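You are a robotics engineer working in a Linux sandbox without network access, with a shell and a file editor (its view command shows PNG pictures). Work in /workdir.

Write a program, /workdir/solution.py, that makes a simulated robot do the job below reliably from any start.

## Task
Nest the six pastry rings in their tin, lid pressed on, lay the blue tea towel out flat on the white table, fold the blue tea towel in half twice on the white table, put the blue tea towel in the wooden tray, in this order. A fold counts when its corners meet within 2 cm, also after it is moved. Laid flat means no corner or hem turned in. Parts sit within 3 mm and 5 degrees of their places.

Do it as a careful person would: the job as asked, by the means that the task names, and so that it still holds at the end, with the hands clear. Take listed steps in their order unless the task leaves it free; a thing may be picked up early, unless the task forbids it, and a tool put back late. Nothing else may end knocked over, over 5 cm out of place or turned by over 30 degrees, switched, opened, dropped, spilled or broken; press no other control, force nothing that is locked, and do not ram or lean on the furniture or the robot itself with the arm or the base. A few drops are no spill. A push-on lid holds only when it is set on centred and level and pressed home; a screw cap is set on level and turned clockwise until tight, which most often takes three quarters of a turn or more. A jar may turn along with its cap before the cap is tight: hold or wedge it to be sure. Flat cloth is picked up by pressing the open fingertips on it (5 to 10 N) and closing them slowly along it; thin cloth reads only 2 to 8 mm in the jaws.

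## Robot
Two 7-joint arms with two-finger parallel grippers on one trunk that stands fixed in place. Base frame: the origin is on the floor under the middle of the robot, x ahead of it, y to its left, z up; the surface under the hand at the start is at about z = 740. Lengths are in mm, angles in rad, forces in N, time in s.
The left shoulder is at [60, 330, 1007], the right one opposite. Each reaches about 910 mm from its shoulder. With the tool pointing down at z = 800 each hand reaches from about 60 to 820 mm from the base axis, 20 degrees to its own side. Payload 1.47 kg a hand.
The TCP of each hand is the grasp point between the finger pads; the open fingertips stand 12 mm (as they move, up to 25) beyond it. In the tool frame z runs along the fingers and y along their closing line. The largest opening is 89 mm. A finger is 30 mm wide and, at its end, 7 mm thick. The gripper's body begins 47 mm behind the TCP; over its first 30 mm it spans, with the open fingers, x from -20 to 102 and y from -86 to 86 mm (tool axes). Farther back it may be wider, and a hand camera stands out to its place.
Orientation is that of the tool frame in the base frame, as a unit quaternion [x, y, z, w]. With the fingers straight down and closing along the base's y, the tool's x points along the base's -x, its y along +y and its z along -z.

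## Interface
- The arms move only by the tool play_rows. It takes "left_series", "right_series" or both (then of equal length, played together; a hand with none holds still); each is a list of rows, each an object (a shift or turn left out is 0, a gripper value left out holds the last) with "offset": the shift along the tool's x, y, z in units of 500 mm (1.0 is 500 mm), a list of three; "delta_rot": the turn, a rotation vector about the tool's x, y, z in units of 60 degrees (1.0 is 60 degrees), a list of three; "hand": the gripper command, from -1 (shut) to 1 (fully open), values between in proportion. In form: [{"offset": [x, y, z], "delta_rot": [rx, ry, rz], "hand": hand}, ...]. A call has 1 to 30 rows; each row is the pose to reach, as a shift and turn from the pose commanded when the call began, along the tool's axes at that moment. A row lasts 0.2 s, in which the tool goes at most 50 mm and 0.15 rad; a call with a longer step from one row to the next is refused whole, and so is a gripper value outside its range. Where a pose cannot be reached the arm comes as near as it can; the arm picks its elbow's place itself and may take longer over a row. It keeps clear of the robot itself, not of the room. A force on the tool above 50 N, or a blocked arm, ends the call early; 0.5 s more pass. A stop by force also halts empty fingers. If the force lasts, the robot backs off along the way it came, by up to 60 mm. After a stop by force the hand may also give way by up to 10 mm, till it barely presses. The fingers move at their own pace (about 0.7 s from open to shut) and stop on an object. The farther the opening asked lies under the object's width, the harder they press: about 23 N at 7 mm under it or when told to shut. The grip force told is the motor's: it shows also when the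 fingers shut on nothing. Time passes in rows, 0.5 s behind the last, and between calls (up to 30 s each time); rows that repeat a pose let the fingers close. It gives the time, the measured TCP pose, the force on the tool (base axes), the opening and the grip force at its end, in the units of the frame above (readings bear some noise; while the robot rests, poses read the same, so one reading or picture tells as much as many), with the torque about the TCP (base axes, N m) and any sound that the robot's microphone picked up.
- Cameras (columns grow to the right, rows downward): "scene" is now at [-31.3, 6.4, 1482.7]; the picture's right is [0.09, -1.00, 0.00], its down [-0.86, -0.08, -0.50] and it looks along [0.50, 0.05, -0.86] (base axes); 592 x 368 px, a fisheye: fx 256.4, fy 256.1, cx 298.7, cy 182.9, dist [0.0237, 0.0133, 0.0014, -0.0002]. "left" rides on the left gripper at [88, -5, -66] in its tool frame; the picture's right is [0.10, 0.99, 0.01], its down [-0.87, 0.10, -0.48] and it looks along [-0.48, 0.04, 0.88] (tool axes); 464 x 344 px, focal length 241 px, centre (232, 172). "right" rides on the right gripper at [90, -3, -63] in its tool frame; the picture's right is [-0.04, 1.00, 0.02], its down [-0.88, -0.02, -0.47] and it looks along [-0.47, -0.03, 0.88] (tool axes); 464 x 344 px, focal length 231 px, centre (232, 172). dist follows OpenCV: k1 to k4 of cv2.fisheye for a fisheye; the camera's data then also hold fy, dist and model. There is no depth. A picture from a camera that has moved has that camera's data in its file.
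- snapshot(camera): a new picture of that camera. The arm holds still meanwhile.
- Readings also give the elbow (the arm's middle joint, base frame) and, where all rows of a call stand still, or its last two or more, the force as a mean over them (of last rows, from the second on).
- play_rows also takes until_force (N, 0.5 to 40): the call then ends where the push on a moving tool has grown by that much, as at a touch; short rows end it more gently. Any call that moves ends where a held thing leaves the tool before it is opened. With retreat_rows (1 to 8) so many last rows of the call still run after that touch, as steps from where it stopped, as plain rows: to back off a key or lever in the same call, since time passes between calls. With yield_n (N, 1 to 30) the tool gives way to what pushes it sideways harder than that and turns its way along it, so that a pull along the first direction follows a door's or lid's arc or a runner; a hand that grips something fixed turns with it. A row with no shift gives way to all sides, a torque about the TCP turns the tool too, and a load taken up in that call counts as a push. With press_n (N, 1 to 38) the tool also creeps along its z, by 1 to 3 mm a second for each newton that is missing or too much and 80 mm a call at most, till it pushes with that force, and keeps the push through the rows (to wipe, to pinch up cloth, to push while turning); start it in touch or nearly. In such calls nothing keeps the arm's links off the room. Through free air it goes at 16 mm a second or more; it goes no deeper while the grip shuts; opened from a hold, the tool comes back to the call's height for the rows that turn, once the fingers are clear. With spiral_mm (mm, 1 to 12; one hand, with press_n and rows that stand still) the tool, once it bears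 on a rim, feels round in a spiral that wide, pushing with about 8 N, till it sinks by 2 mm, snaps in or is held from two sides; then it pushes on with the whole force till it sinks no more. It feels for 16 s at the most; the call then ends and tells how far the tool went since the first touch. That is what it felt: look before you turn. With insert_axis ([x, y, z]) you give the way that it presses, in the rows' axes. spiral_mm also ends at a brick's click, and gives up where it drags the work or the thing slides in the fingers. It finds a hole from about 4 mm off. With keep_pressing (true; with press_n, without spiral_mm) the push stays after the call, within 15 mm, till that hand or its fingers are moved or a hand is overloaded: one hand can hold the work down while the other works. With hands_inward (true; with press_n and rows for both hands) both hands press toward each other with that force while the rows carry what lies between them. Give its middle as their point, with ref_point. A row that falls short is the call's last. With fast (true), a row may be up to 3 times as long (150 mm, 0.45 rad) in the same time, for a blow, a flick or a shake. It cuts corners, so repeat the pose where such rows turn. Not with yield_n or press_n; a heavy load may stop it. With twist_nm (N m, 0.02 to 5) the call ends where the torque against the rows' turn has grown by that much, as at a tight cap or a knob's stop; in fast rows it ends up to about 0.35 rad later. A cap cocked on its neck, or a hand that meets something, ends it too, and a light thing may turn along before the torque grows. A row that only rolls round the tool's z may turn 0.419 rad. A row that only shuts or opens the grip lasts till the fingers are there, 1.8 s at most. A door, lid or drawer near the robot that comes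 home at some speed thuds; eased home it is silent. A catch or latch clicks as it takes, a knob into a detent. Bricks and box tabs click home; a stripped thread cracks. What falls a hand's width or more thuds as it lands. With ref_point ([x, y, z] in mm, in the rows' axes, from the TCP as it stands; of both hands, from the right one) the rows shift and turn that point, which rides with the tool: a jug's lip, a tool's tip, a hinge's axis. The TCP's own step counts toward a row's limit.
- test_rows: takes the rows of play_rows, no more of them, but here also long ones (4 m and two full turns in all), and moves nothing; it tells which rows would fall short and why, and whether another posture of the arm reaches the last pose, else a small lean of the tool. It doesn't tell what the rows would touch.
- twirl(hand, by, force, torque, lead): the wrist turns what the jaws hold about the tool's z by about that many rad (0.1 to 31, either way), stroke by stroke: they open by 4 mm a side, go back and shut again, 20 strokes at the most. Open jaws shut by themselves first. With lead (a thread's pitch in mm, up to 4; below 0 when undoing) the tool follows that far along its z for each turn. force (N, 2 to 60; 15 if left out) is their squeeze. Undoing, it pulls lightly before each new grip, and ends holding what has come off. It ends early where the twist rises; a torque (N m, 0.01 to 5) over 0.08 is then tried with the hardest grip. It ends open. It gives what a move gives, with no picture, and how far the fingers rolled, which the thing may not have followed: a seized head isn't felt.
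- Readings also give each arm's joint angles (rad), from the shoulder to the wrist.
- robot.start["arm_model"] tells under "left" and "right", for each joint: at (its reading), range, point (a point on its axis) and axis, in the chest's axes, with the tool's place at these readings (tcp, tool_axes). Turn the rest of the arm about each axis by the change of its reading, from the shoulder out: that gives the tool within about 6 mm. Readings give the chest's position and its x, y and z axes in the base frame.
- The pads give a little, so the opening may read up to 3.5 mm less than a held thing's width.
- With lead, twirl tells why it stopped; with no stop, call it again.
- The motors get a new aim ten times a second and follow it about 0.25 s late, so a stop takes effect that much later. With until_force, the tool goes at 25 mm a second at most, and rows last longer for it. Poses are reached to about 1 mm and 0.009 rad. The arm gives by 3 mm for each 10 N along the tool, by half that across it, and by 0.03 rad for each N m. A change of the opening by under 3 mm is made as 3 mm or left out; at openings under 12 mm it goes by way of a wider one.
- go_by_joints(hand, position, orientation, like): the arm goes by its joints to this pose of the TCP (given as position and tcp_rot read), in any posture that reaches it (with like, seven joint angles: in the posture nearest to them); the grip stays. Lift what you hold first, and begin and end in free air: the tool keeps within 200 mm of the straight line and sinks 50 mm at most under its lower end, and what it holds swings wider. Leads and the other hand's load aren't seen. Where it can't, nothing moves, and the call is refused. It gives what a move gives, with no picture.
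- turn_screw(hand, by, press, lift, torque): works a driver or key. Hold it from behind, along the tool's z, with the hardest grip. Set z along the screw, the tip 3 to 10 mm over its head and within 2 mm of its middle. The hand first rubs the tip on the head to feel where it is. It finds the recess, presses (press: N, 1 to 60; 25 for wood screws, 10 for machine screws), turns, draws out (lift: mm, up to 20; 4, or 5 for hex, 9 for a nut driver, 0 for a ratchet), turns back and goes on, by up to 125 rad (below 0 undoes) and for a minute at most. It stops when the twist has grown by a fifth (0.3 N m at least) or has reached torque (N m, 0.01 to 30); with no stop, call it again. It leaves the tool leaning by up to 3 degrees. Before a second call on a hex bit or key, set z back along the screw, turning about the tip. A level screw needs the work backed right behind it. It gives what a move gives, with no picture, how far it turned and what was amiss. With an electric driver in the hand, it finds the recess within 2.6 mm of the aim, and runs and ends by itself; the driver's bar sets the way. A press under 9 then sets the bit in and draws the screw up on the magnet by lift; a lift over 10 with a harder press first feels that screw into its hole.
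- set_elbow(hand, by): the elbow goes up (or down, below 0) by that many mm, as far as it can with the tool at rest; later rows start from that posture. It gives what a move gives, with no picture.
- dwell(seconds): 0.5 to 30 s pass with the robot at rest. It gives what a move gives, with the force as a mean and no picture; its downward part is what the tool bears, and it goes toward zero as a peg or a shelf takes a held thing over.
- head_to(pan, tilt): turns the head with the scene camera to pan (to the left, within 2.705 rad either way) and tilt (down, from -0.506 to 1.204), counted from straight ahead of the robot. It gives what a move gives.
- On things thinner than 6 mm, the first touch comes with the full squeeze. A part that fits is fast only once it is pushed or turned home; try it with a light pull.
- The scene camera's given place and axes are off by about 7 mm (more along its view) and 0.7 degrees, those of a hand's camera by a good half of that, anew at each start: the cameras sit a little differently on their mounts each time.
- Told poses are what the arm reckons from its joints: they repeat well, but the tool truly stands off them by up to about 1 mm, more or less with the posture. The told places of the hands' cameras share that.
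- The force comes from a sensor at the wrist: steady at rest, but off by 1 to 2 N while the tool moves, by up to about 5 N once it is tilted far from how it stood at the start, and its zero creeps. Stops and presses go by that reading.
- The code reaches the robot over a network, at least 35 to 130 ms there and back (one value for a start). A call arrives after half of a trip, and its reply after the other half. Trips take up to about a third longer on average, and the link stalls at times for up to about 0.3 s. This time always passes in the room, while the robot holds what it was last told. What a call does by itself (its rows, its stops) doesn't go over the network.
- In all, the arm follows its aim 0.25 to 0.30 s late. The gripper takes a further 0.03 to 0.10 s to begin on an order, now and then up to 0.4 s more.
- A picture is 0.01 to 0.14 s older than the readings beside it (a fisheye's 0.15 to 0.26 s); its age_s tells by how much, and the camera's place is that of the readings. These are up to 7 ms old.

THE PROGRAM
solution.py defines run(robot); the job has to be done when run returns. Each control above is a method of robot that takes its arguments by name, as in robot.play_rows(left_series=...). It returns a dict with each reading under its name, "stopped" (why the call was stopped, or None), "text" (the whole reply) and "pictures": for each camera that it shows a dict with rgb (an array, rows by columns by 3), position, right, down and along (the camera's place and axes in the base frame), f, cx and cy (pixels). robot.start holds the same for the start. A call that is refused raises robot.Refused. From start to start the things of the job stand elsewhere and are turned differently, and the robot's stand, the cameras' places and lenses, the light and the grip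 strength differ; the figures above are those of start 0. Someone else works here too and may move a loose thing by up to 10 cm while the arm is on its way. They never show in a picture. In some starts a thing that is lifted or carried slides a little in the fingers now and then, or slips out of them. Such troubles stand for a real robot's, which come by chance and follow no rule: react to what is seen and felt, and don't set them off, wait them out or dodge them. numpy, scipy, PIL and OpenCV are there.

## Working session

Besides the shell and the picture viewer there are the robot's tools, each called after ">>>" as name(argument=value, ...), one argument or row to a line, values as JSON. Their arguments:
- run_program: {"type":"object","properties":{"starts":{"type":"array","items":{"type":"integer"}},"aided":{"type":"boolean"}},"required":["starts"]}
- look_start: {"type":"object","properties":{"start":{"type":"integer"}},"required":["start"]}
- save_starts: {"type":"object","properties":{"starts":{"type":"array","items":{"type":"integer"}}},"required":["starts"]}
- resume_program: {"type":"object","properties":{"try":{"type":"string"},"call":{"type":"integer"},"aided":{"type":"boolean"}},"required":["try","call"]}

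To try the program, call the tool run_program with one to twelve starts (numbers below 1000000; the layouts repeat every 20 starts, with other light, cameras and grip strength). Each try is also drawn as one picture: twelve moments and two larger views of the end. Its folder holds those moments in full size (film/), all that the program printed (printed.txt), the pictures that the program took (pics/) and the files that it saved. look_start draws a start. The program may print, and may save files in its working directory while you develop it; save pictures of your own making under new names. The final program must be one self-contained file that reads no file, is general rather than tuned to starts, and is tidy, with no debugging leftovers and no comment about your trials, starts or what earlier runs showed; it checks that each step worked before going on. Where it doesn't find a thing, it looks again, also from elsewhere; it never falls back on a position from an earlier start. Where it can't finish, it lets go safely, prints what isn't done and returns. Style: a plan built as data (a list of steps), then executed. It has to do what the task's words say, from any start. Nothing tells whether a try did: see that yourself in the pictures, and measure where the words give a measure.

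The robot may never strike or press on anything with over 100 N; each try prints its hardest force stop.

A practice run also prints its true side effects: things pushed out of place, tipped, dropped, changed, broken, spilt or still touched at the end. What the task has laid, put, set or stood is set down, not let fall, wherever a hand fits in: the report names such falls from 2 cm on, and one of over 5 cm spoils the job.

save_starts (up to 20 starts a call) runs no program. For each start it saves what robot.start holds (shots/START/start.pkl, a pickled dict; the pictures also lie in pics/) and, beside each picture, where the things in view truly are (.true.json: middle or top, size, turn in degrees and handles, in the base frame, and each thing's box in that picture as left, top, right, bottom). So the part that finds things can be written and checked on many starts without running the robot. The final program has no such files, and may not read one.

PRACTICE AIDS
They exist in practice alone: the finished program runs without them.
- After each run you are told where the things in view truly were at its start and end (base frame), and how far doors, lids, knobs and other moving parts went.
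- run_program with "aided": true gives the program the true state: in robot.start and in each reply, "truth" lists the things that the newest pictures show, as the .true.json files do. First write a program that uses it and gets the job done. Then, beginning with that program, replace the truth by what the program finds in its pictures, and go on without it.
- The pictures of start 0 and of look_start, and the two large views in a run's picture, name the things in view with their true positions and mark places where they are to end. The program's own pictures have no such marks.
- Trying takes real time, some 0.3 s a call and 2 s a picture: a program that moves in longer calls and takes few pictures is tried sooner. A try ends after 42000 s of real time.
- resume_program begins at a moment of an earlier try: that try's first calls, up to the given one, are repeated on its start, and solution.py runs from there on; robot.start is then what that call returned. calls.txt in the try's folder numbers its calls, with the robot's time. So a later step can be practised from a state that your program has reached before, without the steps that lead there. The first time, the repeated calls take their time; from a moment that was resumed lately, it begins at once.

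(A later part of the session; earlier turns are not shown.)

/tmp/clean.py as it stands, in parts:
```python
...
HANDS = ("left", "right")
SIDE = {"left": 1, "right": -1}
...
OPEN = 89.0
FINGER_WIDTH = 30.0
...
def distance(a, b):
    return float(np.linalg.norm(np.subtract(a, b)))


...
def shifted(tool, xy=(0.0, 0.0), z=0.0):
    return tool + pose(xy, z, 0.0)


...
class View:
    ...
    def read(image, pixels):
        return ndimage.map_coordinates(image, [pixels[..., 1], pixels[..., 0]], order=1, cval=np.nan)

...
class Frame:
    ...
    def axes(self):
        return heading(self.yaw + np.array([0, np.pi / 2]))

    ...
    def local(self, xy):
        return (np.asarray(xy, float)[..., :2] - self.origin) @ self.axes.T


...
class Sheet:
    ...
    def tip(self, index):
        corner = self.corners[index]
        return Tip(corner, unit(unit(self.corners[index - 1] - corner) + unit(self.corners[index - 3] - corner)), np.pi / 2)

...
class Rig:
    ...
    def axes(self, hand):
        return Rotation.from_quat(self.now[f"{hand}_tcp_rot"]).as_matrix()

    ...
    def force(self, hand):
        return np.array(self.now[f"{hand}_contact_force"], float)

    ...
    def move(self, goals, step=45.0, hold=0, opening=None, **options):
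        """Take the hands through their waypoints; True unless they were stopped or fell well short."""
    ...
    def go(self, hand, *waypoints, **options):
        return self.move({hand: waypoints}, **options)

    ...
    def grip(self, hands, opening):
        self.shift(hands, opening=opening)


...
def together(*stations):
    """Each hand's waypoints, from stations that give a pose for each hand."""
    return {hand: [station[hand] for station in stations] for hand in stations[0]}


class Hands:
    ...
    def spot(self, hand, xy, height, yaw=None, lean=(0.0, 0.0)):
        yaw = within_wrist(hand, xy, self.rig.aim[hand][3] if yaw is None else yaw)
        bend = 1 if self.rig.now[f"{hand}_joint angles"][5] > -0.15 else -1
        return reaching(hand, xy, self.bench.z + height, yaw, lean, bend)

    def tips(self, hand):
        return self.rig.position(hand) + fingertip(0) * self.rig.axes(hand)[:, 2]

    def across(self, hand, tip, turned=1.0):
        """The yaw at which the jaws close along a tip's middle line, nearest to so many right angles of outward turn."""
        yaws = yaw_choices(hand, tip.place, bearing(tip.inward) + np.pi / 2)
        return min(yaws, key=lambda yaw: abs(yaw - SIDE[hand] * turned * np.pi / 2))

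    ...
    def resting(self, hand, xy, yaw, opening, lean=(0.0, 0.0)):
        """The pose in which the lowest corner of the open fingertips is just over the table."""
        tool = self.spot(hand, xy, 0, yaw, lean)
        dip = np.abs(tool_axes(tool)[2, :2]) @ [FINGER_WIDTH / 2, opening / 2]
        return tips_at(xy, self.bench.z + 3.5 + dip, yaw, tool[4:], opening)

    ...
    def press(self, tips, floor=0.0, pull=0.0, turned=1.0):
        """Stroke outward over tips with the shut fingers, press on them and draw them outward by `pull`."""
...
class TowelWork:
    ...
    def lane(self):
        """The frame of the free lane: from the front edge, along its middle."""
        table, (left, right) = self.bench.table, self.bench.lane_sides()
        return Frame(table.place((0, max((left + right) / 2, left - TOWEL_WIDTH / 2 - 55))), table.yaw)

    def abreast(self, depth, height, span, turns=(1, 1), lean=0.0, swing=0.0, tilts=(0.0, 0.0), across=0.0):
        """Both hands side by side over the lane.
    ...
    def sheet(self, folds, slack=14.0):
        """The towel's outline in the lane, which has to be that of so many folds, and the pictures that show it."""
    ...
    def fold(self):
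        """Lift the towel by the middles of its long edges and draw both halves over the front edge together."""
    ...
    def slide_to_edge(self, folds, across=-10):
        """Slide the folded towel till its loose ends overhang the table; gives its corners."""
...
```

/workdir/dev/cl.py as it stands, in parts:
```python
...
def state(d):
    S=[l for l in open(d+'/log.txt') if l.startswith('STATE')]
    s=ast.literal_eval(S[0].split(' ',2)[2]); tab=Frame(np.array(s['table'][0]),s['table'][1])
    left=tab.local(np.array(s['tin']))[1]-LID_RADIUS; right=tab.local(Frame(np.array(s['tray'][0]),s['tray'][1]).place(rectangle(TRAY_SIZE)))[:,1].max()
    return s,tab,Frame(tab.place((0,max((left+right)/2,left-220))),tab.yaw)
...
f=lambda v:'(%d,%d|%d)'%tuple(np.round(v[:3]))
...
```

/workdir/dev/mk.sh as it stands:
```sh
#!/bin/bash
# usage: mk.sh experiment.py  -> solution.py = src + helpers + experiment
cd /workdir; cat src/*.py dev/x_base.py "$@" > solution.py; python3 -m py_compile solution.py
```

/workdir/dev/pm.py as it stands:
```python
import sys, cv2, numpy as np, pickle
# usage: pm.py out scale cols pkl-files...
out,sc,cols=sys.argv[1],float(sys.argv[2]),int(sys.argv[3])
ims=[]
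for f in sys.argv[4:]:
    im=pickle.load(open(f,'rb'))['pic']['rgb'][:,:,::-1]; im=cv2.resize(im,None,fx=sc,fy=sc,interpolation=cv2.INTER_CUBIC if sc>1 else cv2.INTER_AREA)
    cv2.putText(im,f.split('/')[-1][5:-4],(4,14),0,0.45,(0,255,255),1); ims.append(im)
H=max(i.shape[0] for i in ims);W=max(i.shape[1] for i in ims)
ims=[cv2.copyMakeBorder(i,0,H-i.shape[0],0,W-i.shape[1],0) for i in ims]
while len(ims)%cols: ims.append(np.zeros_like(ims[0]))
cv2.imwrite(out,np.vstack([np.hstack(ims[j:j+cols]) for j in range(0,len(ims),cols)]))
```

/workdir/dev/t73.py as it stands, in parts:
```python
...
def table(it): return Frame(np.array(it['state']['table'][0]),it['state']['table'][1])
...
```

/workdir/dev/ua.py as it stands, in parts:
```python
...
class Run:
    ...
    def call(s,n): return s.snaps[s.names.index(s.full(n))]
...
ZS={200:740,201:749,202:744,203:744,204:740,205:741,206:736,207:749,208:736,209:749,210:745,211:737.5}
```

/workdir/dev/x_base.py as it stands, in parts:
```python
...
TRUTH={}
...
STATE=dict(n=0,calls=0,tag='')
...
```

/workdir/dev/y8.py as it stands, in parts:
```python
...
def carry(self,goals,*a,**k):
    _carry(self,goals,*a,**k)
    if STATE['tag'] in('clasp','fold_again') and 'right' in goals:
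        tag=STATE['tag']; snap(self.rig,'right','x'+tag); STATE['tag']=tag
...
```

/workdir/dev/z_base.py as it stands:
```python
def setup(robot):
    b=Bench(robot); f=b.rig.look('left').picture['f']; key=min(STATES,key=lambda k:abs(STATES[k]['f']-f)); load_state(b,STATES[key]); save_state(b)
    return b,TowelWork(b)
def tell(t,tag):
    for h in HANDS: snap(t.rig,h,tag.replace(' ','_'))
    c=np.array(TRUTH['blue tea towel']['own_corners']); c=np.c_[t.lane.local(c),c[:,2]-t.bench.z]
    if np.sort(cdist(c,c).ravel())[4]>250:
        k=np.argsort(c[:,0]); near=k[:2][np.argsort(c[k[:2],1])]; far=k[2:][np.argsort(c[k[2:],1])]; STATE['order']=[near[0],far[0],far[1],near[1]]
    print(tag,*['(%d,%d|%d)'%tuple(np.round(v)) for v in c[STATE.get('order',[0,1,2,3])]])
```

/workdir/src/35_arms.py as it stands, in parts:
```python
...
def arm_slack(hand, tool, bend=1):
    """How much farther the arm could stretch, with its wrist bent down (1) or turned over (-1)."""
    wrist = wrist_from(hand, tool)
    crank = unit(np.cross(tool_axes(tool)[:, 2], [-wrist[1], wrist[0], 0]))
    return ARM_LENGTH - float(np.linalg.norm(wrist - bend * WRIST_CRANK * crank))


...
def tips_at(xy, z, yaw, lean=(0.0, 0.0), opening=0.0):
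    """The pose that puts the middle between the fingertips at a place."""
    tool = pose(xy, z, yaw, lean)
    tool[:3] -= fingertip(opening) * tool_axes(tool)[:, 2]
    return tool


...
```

View /workdir/view/m.png

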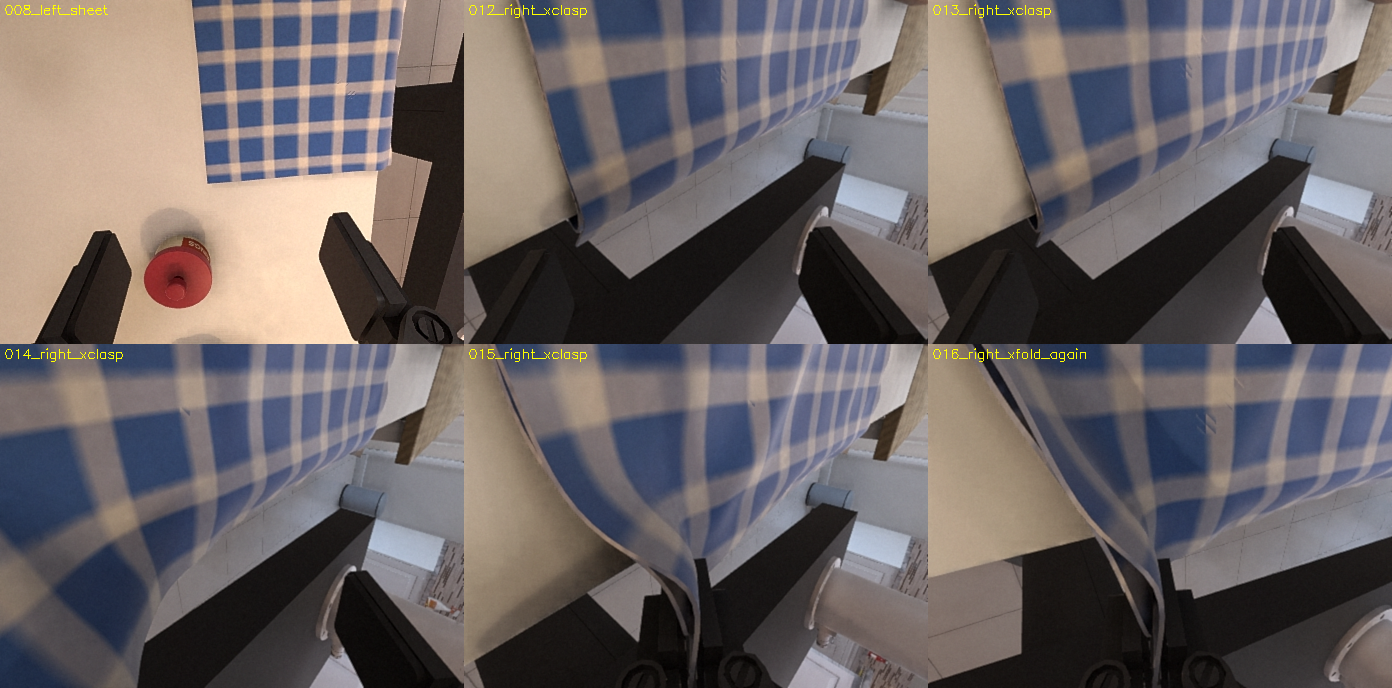

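```bash
cd /workdir && cat > dev/z2.py <<'EOF'
def show(t,tag,idx=(2,3)):
    c=np.array(TRUTH['blue tea towel']['own_corners']); c=np.c_[t.lane.local(c),c[:,2]-t.bench.z][STATE['order']]
    return '%s %s d%d'%(tag,' '.join('(%d,%d|%d)'%tuple(np.round(c[i])) for i in idx),distance(c[idx[0]],c[idx[1]]))
def tryclasp(t,corner,variants):
    self=t.hands; hand='right'; side=1; table=self.bench.table
    inward, yaw = -side * table.axes[1], table.yaw + SIDE[hand] * np.pi
    for tilt,gap,path in variants:
        place=table.place((-FINGER_WIDTH / 2 - gap, table.local(corner)[1]))
        def jaws(ahead, height, out=0):
            middle = place + (ahead + np.cos(tilt) * OPEN / 2) * inward - out*table.axes[0]
            return tips_at(middle, self.bench.z + height + np.sin(tilt) * OPEN / 2, yaw, tilt * inward, OPEN)
        print('tilt',tilt,'slack',round(min(arm_slack(hand,jaws(*p)) for p in path)))
        self.carry({hand: [jaws(-25, 30), jaws(-15, 8)]}, step=20, opening=OPEN); print(show(t,'  before'))
        done=[]
        for p in [(-15,path[0][1])]+path:
            ok=self.rig.go(hand,jaws(*p),step=6,until_force=6); done.append(p)
            if len(done)>1 or not ok: print(show(t,'  %s'%(p,)),'' if ok else 'STOP %s'%self.rig.force(hand))
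            if not ok: break
        self.rig.go(hand,*[jaws(*p) for p in [(20,-5),(-18,-12)]] if ok else [jaws(*p) for p in done[::-1][1:]+[(-15,8)]],step=10)
def run(robot):
    b,t=setup(robot); h=t.hands
    t.sheet(0,20); tell(t,'start'); t.fold(); corners=t.slide_to_edge(1); crease,loose=corners[2:]
    swings = np.linspace(-np.pi / 2, 0, 6)
    h.carry(together(*[t.abreast(130, 150, 290, (2.5, 1), swing=swing) for swing in swings[[2, 0]]]), step=45)
    h.carry({"left": h.spot("left", crease, 100), "right": h.spot("right", loose, 100)})
    print('call',STATE['calls'],loose.tolist(),STATE['order'])
    end=[(24,-12),(29,-2),(36,6)]
    tryclasp(t,loose,[(0.75,5,[(33,-53),(24,-25)]+end),(0.75,5,[(18,-35)]+end+[(45,8),(25,8),(36,6)]),(0.75,5,[(18,-45),(18,-25,12),(24,-12,6)]+end[1:]),(0.95,5,[(30,-45),(22,-22)]+end),(0.75,5,[(25,-45),(10,-15),(10,0),(22,4),(36,6)])])
EOF
bash dev/mk.sh dev/y_base.py dev/states114.py dev/z_base.py dev/z2.py
```

```text
(no output)
```

>>> resume_program(
  try="114_start203",
  call=423,
  aided=true,
)

```text
start 203: the program ran to its end; ended at 870 s after 62 calls; force stops 0; side effects: none; picture: runs/118_start203/film.png
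truly, at the start (base frame, mm): smallest pastry ring middle [644.0, 36.0, 759.0], turned -161.0 degrees; very small pastry ring middle [348.0, 234.0, 759.0], turned -179.0 degrees; small pastry ring middle [403.0, 197.0, 759.0], turned -147.0 degrees; medium pastry ring middle [417.0, -45.0, 759.0], turned 40.0 degrees; large pastry ring middle [375.0, -262.0, 759.0], turned 9.0 degrees; largest pastry ring middle [452.0, -274.0, 759.0], turned -81.0 degrees; tin lid middle [428.0, 104.0, 758.0], turned -98.0 degrees; blue tea towel middle [574.0, -76.0, 767.0], its own corners [[654.0, 28.0, 745.0], [672.0, -65.0, 757.0], [457.0, -170.0, 745.0], [617.0, -34.0, 790.0]], 20% lying open; white table top [621.0, 264.0, 744.0], turned -85.0 degrees; linen tray top [575.0, -458.0, 750.0], turned -86.0 degrees; ring tin middle [527.0, 166.0, 763.0], turned -84.0 degrees; green t-shirt middle [497.0, 435.0, 772.0], its own corners (two of the hem, then the upper outer ends) [[553.0, 381.0, 746.0], [462.0, 411.0, 745.0], [555.0, 499.0, 745.0], [542.0, 455.0, 781.0]], the middle of its top edge [531.0, 463.0, 773.0], 22% lying open; wooden tray middle [575.0, -458.0, 759.0], turned -86.0 degrees
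truly, at the end (base frame, mm): tin lid middle [529.0, 166.0, 788.0], turned -99.0 degrees; blue tea towel middle [391.0, -115.0, 745.0], its own corners [[264.0, 39.0, 738.0], [296.0, -281.0, 744.0], [300.0, -290.0, 729.0], [291.0, 28.0, 744.0]], 49% lying open; white table top [621.0, 264.0, 744.0], turned -85.0 degrees; ring tin middle [529.0, 166.0, 763.0], turned -84.0 degrees; green t-shirt middle [497.0, 435.0, 772.0], its own corners (two of the hem, then the upper outer ends) [[553.0, 381.0, 746.0], [462.0, 411.0, 745.0], [555.0, 499.0, 745.0], [542.0, 455.0, 781.0]], the middle of its top edge [531.0, 463.0, 773.0], 22% lying open
start (35,-169|13) (498,-166|1) (491,166|13) (22,159|4)
call 29 [266.67069122007786, 40.64132440333663] [np.int64(1), np.int64(2), np.int64(3), np.int64(0)]
tilt 0.75 slack 163
  before (-7,154|-21) (-25,156|-12) d20
  (-15, -53) (-7,154|-21) (-25,156|-12) d20 STOP [-1.  -0.7  0.5]
tilt 0.75 slack 157
  before (-7,154|-21) (-25,156|-12) d20
  (18, -35) (-6,147|-19) (-26,154|-12) d21 
  (24, -12) (-4,140|3) (-30,150|19) d32 
  (29, -2) (-3,136|13) (-25,143|35) d32 
  (36, 6) (-2,127|20) (-18,132|48) d33 
  (45, 8) (-1,119|22) (-16,123|53) d34 
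  (25, 8) (-3,133|16) (-19,141|42) d31 
  (36, 6) (-4,125|17) (-16,134|46) d32 
tilt 0.75 slack 157
  before (-3,144|-11) (-30,152|-4) d28
  (18, -45) (-3,144|-11) (-30,152|-4) d28 
  (18, -25, 12) (-3,144|-11) (-30,152|-4) d28 
  (24, -12, 6) (-3,145|-7) (-30,149|12) d33 
  (29, -2) (3,140|5) (-25,145|32) d39 
  (36, 6) (4,133|12) (-18,133|47) d41 
tilt 0.95 slack 112
  before (-3,139|-1) (-29,152|-5) d29
  (-15, -45) (-3,139|-1) (-29,152|-5) d29 STOP [-0.7 -0.5  0.2]
tilt 0.75 slack 151
  before (-3,139|-1) (-29,152|-5) d29
  (25, -45) (-3,139|-1) (-29,152|-6) d29 
  (10, -15) (-3,139|-1) (-30,152|-2) d30 
  (10, 0) (-1,143|3) (-30,151|11) d30 
  (22, 4) (-1,132|8) (-28,142|27) d34 
  (36, 6) (1,122|15) (-16,125|49) d38
```

```bash
cd /workdir && cat > dev/t78.py <<'EOF'
import glob,sys
exec(open('/workdir/dev/cl.py').read())
out=[]
for d in sorted(glob.glob('runs/*_start*')):
    if int(d[5:8])<int(sys.argv[1]) or not os.path.exists(d+'/corners.txt'): continue
    try: s,tab,lane=state(d)
    except Exception as e: continue
    R=[]
    for l in open(d+'/corners.txt'):
        n,tag,c,top,h=ast.literal_eval(l); c=np.array(c); h=np.array(h); R.append((n,tag,np.c_[lane.local(c),c[:,2]-s['z']],np.c_[lane.local(h),h[:,2]-s['z']-24.3,h[:,3]]))
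    fl=[i for i,r in enumerate(R) if r[1]=='gather' and R[i-1][1]=='sheet']
    if not fl: continue
    i=fl[0]-1; sc=[j for j in range(i) if R[j][1]=='scoop']; tc=[j for j in range(i) if R[j][1]=='take_corners']
    if not sc or not tc: continue
    j=sc[-1]; k=tc[-1]; i0=next(q for q in range(j,i+1) if R[q][1]=='sheet')
    for hi,nm in enumerate(('FL','FR')):
        ci=np.argmin(np.linalg.norm(R[j][2]-R[j][3][hi,:3],axis=1))
        out.append((R[i][2][ci,2],'%s %s before z%2d held %s w%.1f laid z%2d flat z%2d'%(d[5:8]+'_'+d[14:],nm,R[k][2][ci,2],f(R[j][2][ci]-R[j][3][hi,:3]).ljust(12),R[j][3][hi,3],R[i0][2][ci,2],R[i][2][ci,2])))
out.sort(key=lambda o:-o[0]); print(len(out))
L=[o[1] for o in out[:30]]+[o[1] for o in out[30::3]]
for a,b in zip(L[:30],L[30:]+['']*30): print(a,'  |  ',b)
EOF
python dev/t78.py 100
```

```text
90
102_129 FL before z 1 held (-3,-3|0)    w2.3 laid z21 flat z21   |   102_121 FR before z 7 held (1,-2|24)    w2.2 laid z 9 flat z 1
110_147 FR before z15 held (0,0|13)     w2.1 laid z18 flat z18   |   108_148 FR before z 1 held (-2,-2|-1)   w1.9 laid z 4 flat z 1
108_130 FL before z 0 held (4,5|4)      w2.4 laid z13 flat z15   |   102_128 FL before z 1 held (-3,3|-2)    w2.3 laid z 1 flat z 1
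108_135 FL before z22 held (3,1|24)     w7.9 laid z20 flat z15   |   110_143 FR before z 1 held (-2,-3|-1)   w1.9 laid z 1 flat z 1
102_129 FR before z 1 held (2,-2|-1)    w2.1 laid z16 flat z13   |   111_164 FL before z 1 held (-2,3|2)     w2.4 laid z 1 flat z 1
108_133 FL before z 9 held (0,1|11)     w2.4 laid z 8 flat z11   |   108_130 FR before z 5 held (-2,2|14)    w2.0 laid z 0 flat z 0
110_146 FR before z 6 held (-2,-3|9)    w2.4 laid z 8 flat z11   |   110_144 FR before z 0 held (-1,-2|0)    w1.9 laid z 0 flat z 0
102_126 FL before z 8 held (-1,0|12)    w2.1 laid z20 flat z10   |   111_160 FL before z 0 held (0,7|-7)     w2.4 laid z 0 flat z 0
111_150 FL before z10 held (-4,5|5)     w1.7 laid z17 flat z10   |   111_167 FR before z 0 held (-1,-1|0)    w2.0 laid z 0 flat z 0
111_164 FR before z 4 held (-4,-2|2)    w1.5 laid z12 flat z10   |   108_138 FL before z 0 held (-2,2|1)     w2.3 laid z 0 flat z 0
108_140 FL before z10 held (2,1|13)     w2.4 laid z12 flat z 9   |   111_153 FL before z 0 held (-2,4|0)     w2.4 laid z 0 flat z 0
102_128 FR before z 6 held (-4,-3|3)    w2.1 laid z15 flat z 9   |   110_154 FL before z 5 held (3,-2|6)     w2.3 laid z 0 flat z 0
102_127 FL before z 2 held (-2,4|6)     w2.3 laid z 7 flat z 8   |   111_159 FR before z 0 held (0,-1|-1)    w1.9 laid z 0 flat z 0
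108_141 FR before z 3 held (0,-1|8)     w3.1 laid z 6 flat z 7   |   111_171 FL before z 0 held (-1,3|-1)    w2.1 laid z 0 flat z 0
108_135 FR before z 0 held (-1,0|4)     w1.9 laid z12 flat z 7   |   102_119 FR before z 0 held (-2,-2|-1)   w2.0 laid z 0 flat z 0
110_142 FR before z 7 held (0,0|15)     w2.4 laid z 6 flat z 5   |   111_158 FL before z 0 held (-2,2|0)     w2.4 laid z 0 flat z 0
110_161 FR before z 1 held (-6,-7|-1)   w2.4 laid z 7 flat z 5   |   108_136 FL before z 0 held (-3,3|1)     w2.5 laid z 0 flat z 0
108_137 FR before z 1 held (-1,-1|-1)   w2.0 laid z 7 flat z 5   |   102_122 FL before z 0 held (-1,2|-1)    w2.5 laid z 0 flat z 0
102_120 FR before z 5 held (5,4|11)     w2.0 laid z12 flat z 4   |   111_150 FR before z 0 held (1,0|0)      w1.9 laid z 0 flat z 0
110_151 FL before z 0 held (-1,1|0)     w2.3 laid z 0 flat z 4   |   102_120 FL before z 0 held (0,1|-1)     w2.4 laid z 0 flat z 0
102_122 FR before z 0 held (0,-1|-2)    w2.5 laid z 9 flat z 3   |   
110_142 FL before z 8 held (19,2|-5)    w2.0 laid z 4 flat z 3   |   
102_127 FR before z 0 held (-1,-2|-1)   w2.3 laid z 6 flat z 2   |   
108_132 FL before z 3 held (4,-4|3)     w2.0 laid z 0 flat z 2   |   
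110_146 FL before z 6 held (1,-1|2)     w1.6 laid z13 flat z 2   |   
110_149 FR before z 0 held (-2,-1|-2)   w1.9 laid z 4 flat z 1   |   
111_153 FR before z 0 held (0,0|-1)     w1.9 laid z 4 flat z 1   |   
111_181 FR before z 0 held (-1,-1|-1)   w2.0 laid z 3 flat z 1   |   
110_147 FL before z 1 held (1,-1|0)     w2.1 laid z 1 flat z 1   |   
102_121 FL before z11 held (4,5|16)     w2.2 laid z 1 flat z 1   |   
```

```bash
cd /workdir && cat > dev/z3.py <<'EOF'
def arch(self,tips,inset,opening,shut):
    rig=self.rig
    def pads(width,height=0.0,back=0.0):
        return {hand: shifted(self.resting(hand, tip.place + (inset+opening/2+back) * tip.inward, self.across(hand, tip, 1), opening), z=height) for hand, tip in tips.items()}
    self.carry(together(pads(opening,55,20), pads(opening,8,20), pads(opening,5),pads(opening)), step=20, opening=opening)
    openings=np.r_[[opening]*4,np.linspace(opening,shut,5)[1:],shut,shut]
    rig.move(together(*[pads(w) for w in openings]),opening=openings,press_n=7)
    tell(T,'  closed')
    rig.grip(tips,opening)
    self.carry(pads(opening,45)); self.carry(pads(opening,45),opening=OPEN,hold=5)
def run(robot):
    global T
    b,t=setup(robot); h=t.hands; T=t
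    sh,_=t.sheet(0,20); tell(t,'start'); tips={'left':sh.tip(2),'right':sh.tip(0)}
    print(t.lane.local(sh.corners).round())
    for inset,opening,shut in ((7,32,14),(7,32,0)):
        arch(h,tips,inset,opening,shut); tell(t,'arch %d %d %d'%(inset,opening,shut))
        h.press(tips); t.rig.grip(HANDS,OPEN); tell(t,'pressed')
EOF
bash dev/mk.sh dev/y_base.py dev/states114.py dev/z_base.py dev/z3.py
```

```text
(no output)
```

>>> resume_program(
  try="114_start203",
  call=423,
  aided=true,
)

```text
start 203: the program ran to its end; ended at 815 s after 38 calls; force stops 0; side effects: none; picture: runs/119_start203/film.png
truly, at the start (base frame, mm): smallest pastry ring middle [644.0, 36.0, 759.0], turned -161.0 degrees; very small pastry ring middle [348.0, 234.0, 759.0], turned -179.0 degrees; small pastry ring middle [403.0, 197.0, 759.0], turned -147.0 degrees; medium pastry ring middle [417.0, -45.0, 759.0], turned 40.0 degrees; large pastry ring middle [375.0, -262.0, 759.0], turned 9.0 degrees; largest pastry ring middle [452.0, -274.0, 759.0], turned -81.0 degrees; tin lid middle [428.0, 104.0, 758.0], turned -98.0 degrees; blue tea towel middle [574.0, -76.0, 767.0], its own corners [[654.0, 28.0, 745.0], [672.0, -65.0, 757.0], [457.0, -170.0, 745.0], [617.0, -34.0, 790.0]], 20% lying open; white table top [621.0, 264.0, 744.0], turned -85.0 degrees; linen tray top [575.0, -458.0, 750.0], turned -86.0 degrees; ring tin middle [527.0, 166.0, 763.0], turned -84.0 degrees; green t-shirt middle [497.0, 435.0, 772.0], its own corners (two of the hem, then the upper outer ends) [[553.0, 381.0, 746.0], [462.0, 411.0, 745.0], [555.0, 499.0, 745.0], [542.0, 455.0, 781.0]], the middle of its top edge [531.0, 463.0, 773.0], 22% lying open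; wooden tray middle [575.0, -458.0, 759.0], turned -86.0 degrees
truly, at the end (base frame, mm): tin lid middle [529.0, 166.0, 788.0], turned -99.0 degrees; blue tea towel middle [571.0, -90.0, 745.0], its own corners [[325.0, 43.0, 748.0], [363.0, -280.0, 753.0], [811.0, -226.0, 745.0], [791.0, 101.0, 749.0]], 95% lying open; white table top [621.0, 264.0, 744.0], turned -85.0 degrees; ring tin middle [529.0, 166.0, 763.0], turned -84.0 degrees; wooden tray middle [575.0, -458.0, 759.0], turned -86.0 degrees; green t-shirt middle [497.0, 435.0, 772.0], its own corners (two of the hem, then the upper outer ends) [[553.0, 381.0, 746.0], [462.0, 411.0, 745.0], [555.0, 499.0, 745.0], [542.0, 455.0, 781.0]], the middle of its top edge [531.0, 463.0, 773.0], 22% lying open
start (35,-169|13) (498,-166|1) (491,166|13) (22,159|4)
[[  34. -168.]
 [ 496. -161.]
 [ 498.  166.]
 [  23.  153.]]
  closed (41,-164|9) (493,-164|1) (494,163|1) (29,155|4)
arch 7 32 14 (37,-168|11) (494,-164|1) (495,166|6) (29,155|4)
pressed (37,-169|11) (494,-164|1) (498,167|7) (29,155|4)
  closed (42,-167|1) (493,-162|1) (492,157|1) (33,152|4)
arch 7 32 0 (35,-174|9) (492,-162|1) (490,162|1) (32,151|4)
pressed (44,-174|9) (495,-157|1) (502,171|5) (32,151|4)
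```

```bash
cd /workdir && d=runs/119_start203; python dev/pm.py view/m.png 0.55 6 $(ls $d/snap_*left* | tail -6) $(ls $d/snap_*right* | tail -6)
```

```text
(no output)
```

View /workdir/view/m.png

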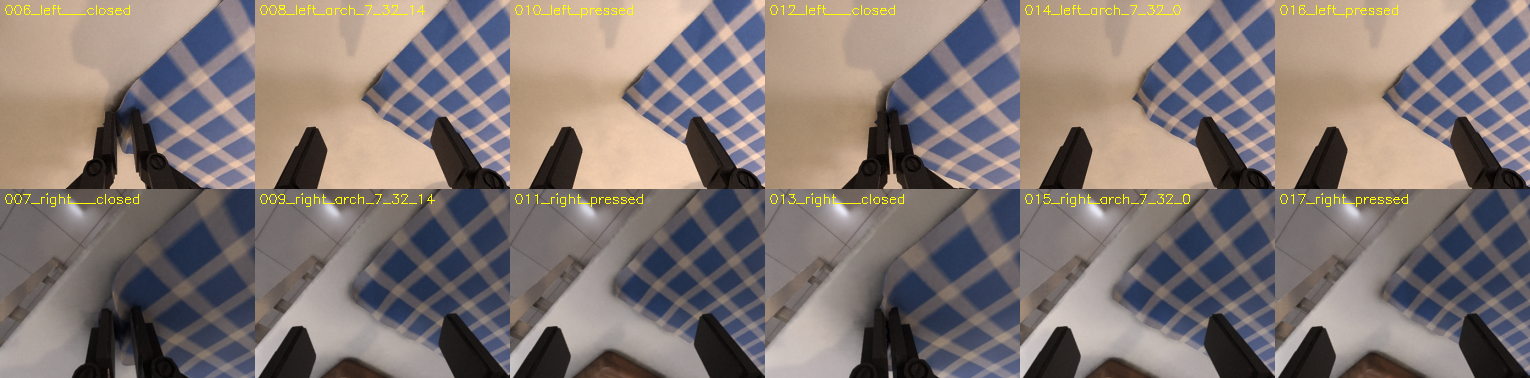

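```bash
cd /workdir; for d in runs/108_* runs/110_* runs/111_* runs/114_*; do grep -h "^lay\|^fold\|^put" $d/printed.txt | grep -v "does not lie flat" | sed 's/stopped in row.*left the tool.*/slip/; s/.*left the tool.*/slip/; s/lay the towel out flat: //' | cut -c1-48 | tr '\n' ';' | sed "s|^|${d#runs/} |; s/$/\n/"; done | cut -c1-260; python - <<'EOF'
exec(open('/workdir/dev/ua.py').read())
for st,ns in ((206,(392,401)),(203,(299,407,414,420)),(209,(310,422,430,498)),(204,(279,764,772,966)),(211,(220,))):
    R=Run('114_%d'%st,ZS[st]); print(st,[(n,R.call(n)) for n in ns])
EOF
```

```text
108_start131 the towel's far corners do not lie open;the towel's far corners do not lie open;the towel's far corners do not lie open;
108_start134 slip;the towel's far corners do not lie open;slip;slip;
108_start135 slip;fold the towel in half again: an arm did not get;fold the towel in half again: the towel does not;fold the towel in half again: an arm did not get;fold the towel in half again: the towel does not;fold the towel in half again: an arm did not g
108_start136 slip;
108_start140 s are from after the stop); the commanded pose i;
108_start141 fold the towel in half again: an arm did not get;fold the towel in half again: the towel does not;fold the towel in half again: an arm did not get;fold the towel in half again: the towel does not;fold the towel in half again: an arm did not get;fo
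110_start142 slip;slip;slip;
110_start144 fold the towel in half again: an arm did not get;fold the towel in half again: the towel does not;fold the towel in half again: an arm did not get;fold the towel in half again: the towel does not;fold the towel in half again: an arm did not get;fo
110_start146 fold the towel in half: the towel is not in the ;fold the towel in half: the towel does not lie s;
110_start147 the hands do not have the towel by its corners;
110_start149 fold the towel in half again: the towel's end di;fold the towel in half again: the towel does not;fold the towel in half: the towel does not lie s;the towel's tip did not come up;the hands do not have the towel by its corners;the towel's far corne
110_start151 a corner of the towel is turned in;
110_start154 the towel is not in sight;
114_start203 the hands do not have the towel by its corners;fold the towel in half: the towel does not lie s;
114_start204 the hands do not have the towel by its corners;slip;the towel's tip did not come up;slip;the towel's far corners do not lie open;the towel's far corners do not lie open;the towel's far corners do not lie open;the towel's far corners do not lie ope
114_start206 the towel is not in the grip;
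114_start209 the towel's far corners do not lie open;the towel's far corners do not lie open;a corner of the towel is turned in;a corner of the towel is turned in;
114_start211 the hands do not have the towel by its corners;
206 [(392, 348), (401, 357)]
203 [(299, 262), (407, 364), (414, 371), (420, 377)]
209 [(310, 270), (422, 376), (430, 384), (498, 451)]
204 [(279, 242), (764, 713), (772, 721), (966, 914)]
211 [(220, 188)]
```

```bash
cd /workdir && ls && wc -l src/*.py && cat src/00_head.py src/10_geometry.py src/20_view.py
```

```text
__pycache__
dev
pics
runs
shots
solution.py
src
src_bak057
src_bak065
src_bak075
src_bak083
src_bak085
src_bak095
src_bak100
src_bak102
src_bak108
src_bak110
src_bak111
src_bak113
start0
view
   57 src/00_head.py
   80 src/10_geometry.py
   74 src/20_view.py
   67 src/25_mount.py
  167 src/30_circles.py
   64 src/32_scene.py
  163 src/34_cloth.py
   46 src/35_arms.py
  142 src/40_rig.py
  139 src/50_bench.py
  281 src/60_tin.py
  158 src/70_hands.py
  472 src/72_towel.py
   60 src/90_plan.py
 1970 total
"""Nest six pastry rings in their tin, close it, then spread, fold and put away a tea towel.

Lengths are in mm, angles in rad and forces in N; places are in the robot's base frame.
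"""
from contextlib import suppress
from dataclasses import dataclass
from functools import cached_property, partial
from typing import Callable, Optional

import cv2
import numpy as np
from scipy import ndimage, optimize, signal
from scipy.spatial.distance import cdist
from scipy.spatial.transform import Rotation

HANDS = ("left", "right")
SIDE = {"left": 1, "right": -1}
OTHER = {"left": "right", "right": "left"}
SHOULDER = {hand: np.array([60.0, 330.0 * SIDE[hand]]) for hand in HANDS}
EASY_REACH = 630.0  # from the shoulder, seen from above, with the tool pointing down
FULL_REACH = 690.0
LEAST_REACH = 215.0  # from either shoulder to a wrist
SHOULDER_Z = 1007.0
ARM_LENGTH = 636.0  # from the shoulder to the wrist's bend, a little short of straight
WRIST_CRANK = 76.0
WRIST_LENGTH = 247.0
WRIST_RANGE = 2.85
OPEN = 89.0
FINGER_WIDTH = 30.0
FINGER_THICKNESS = 7.0
ROUGH_TABLE_Z = 740.0

RING_NAMES = ("largest", "large", "medium", "small", "very small", "smallest")
RING_RADII = (29.5, 25.7, 21.9, 18.1, 14.3, 10.5)
RING_HEIGHT = 30.0
WALL = 1.8
TIN_RADIUS = 34.1
TIN_HEIGHT = 37.0
TIN_FLOOR = 4.0
LID_RADIUS = 37.0
LID_HEIGHT = 9.0
LID_SEAT = 30.0  # the height of the lid's lower edge on the closed tin
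KNOB_RADIUS = 11.0
TRAY_SIZE = (300.0, 230.0)
TRAY_HEIGHT = 30.0
TRAY_FLOOR = 6.0
TRAY_WALL = 8.0
TOWEL_LENGTH = 470.0
TOWEL_WIDTH = 330.0
TOWEL_ROWS = 12  # of blue squares, each with a pale stripe on one side
STRIPE = 0.3  # the stripe's share of a row


class Stuck(Exception):
    """A step cannot be finished."""


# ---------------------------------------------------------------- geometry


def unit(vector):
    return np.asarray(vector, float) / (np.linalg.norm(vector) + 1e-12)


def distance(a, b):
    return float(np.linalg.norm(np.subtract(a, b)))


def heading(angle):
    return np.stack([np.cos(angle), np.sin(angle)], axis=-1)


def bearing(vector):
    return float(np.arctan2(vector[1], vector[0]))


def wrap(angle, period=2 * np.pi):
    return (angle + period / 2) % period - period / 2


def at(xy, z):
    """Points of the plane, raised to the height z."""
    xy = np.asarray(xy, float)[..., :2]
    return np.concatenate([xy, np.broadcast_to(z, xy.shape[:-1])[..., None]], axis=-1)


def turn(vector):
    return Rotation.from_rotvec(vector).as_matrix()


def turn_vector(matrix):
    return Rotation.from_matrix(matrix).as_rotvec()


def pose(xy, z, yaw, lean=(0.0, 0.0)):
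    """A tool pose: fingers down, the camera behind them looking toward yaw, then swung by lean."""
    return np.array([xy[0], xy[1], z, yaw, lean[0], lean[1]], float)


def tool_axes(tool):
    return turn([tool[5], -tool[4], 0]) @ turn([0, 0, tool[3]]) @ np.diag([-1.0, 1.0, -1.0])


def shifted(tool, xy=(0.0, 0.0), z=0.0):
    return tool + pose(xy, z, 0.0)


def fingertip(opening):
    """How far the fingertips stand beyond the TCP: they swing on links of 55 mm."""
    return float(np.sqrt(55.0 ** 2 - (opening / 2 - 9.0) ** 2) - 30.0)


class Grid:
    """A patch of a level plane as an array: rows run along x, columns along y."""

    def __init__(self, low, high, cell):
        self.low = np.asarray(low, float)[:2]
        self.cell = cell
        self.shape = tuple(np.round((np.asarray(high)[:2] - self.low) / cell).astype(int) + 1)
        self.xy = self.place(np.moveaxis(np.indices(self.shape), 0, -1))

    @classmethod
    def around(cls, centre, half, cell):
        centre = np.asarray(centre, float)[:2]
        return cls(centre - half, centre + half, cell)

    def place(self, index):
        return self.low + np.asarray(index) * self.cell

    def index(self, xy):
        return (np.asarray(xy)[..., :2] - self.low) / self.cell

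    def sample(self, values, xy):
        index = np.moveaxis(np.atleast_2d(self.index(xy)), -1, 0)
        return ndimage.map_coordinates(values.astype(np.float32), index, order=1)


# ---------------------------------------------------------------- pictures


class View:
    """A picture with its camera; `error` is the mount's shift and turn in the camera's axes."""

    def __init__(self, picture, error=None):
        self.picture = picture
        self.rgb = picture["rgb"].astype(np.float32)
        self.usable = np.ones(self.rgb.shape[:2], np.float32)
        self.white = None
        self.correct(np.zeros(6) if error is None else error)

    def correct(self, error):
        told = np.array([self.picture[axis] for axis in ("right", "down", "along")], float)
        self.position = np.asarray(self.picture["position"], float) + error[:3] @ told
        self.axes = turn(error[3:]) @ told

    def project(self, points):
        picture = self.picture
        x, y, z = np.moveaxis((points - self.position) @ self.axes.T, -1, 0)
        if picture.get("model") == "fisheye":
            off_axis = np.hypot(x, y) + 1e-9
            angle = np.arctan2(off_axis, z)
            scale = angle * np.polyval([*picture["dist"][::-1], 1.0], angle ** 2) / off_axis
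        else:
            scale = 1.0 / np.maximum(z, 1.0)
        return np.stack([picture["cx"] + picture["f"] * scale * x,
                         picture["cy"] + picture.get("fy", picture["f"]) * scale * y], axis=-1)

    def sample(self, points, image=None):
        """Colours at a two-dimensional array of points, and which of them are in plain view."""
        pixels = self.project(points).astype(np.float32)
        values = cv2.remap(self.rgb if image is None else image, pixels, None, cv2.INTER_CUBIC,
                           borderMode=cv2.BORDER_REPLICATE)
        return values, cv2.remap(self.usable, pixels, None, cv2.INTER_LINEAR) > 0.99

    def tints(self):
        """Images of redness and blueness against green, both zero for the table's own colour."""
        white = table_white(self) if self.white is None else self.white
        logs = np.log(cv2.GaussianBlur(self.rgb, (0, 0), 0.7) / white + 0.08).astype(np.float32)
        return logs[..., 0] - logs[..., 1], logs[..., 2] - logs[..., 1]

    def hide_gripper(self, tcp, axes, opening, margin):
        inner, tip = opening / 2, fingertip(opening)
        boxes = [((-15, 15), (inner, inner + 8), (-40, tip)),
                 ((-16, 16), (inner, inner + 13), (-40, tip - 11)),
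                 ((-20, 20), (inner, inner + 36), (-70, tip - 50)),
                 ((-20, 22), (0, 86), (-70, -44))]
        for xs, ys, zs in boxes:
            spans = [(low - margin, high + margin) for low, high in (xs, ys, zs)]
            corners = np.stack(np.meshgrid(*spans), axis=-1).reshape(-1, 3)
            for side in (1, -1):
                pixels = self.project(tcp + (corners * [1, side, 1]) @ axes.T)
                cv2.fillConvexPoly(self.usable, cv2.convexHull(pixels.astype(np.int32)), 0)


def brightness(colours):
    return np.log(np.maximum(colours.mean(axis=-1), 0) + 25.0)


def table_white(view):
    """The table's colour: that of the picture's bright, even parts."""
    light = ndimage.gaussian_filter(brightness(view.rgb), 1.5)
    even = (ndimage.maximum_filter(light, 15) - ndimage.minimum_filter(light, 15) < 0.1) & (view.usable > 0)
    even &= light > np.percentile(light, 40)
    return np.median(view.rgb[even if even.sum() > 200 else light >= np.percentile(light, 90)], axis=0)


def largest_patch(mask):
    labels, count = ndimage.label(mask)
    return labels == 1 + np.bincount(labels.ravel())[1:].argmax() if count else mask
```

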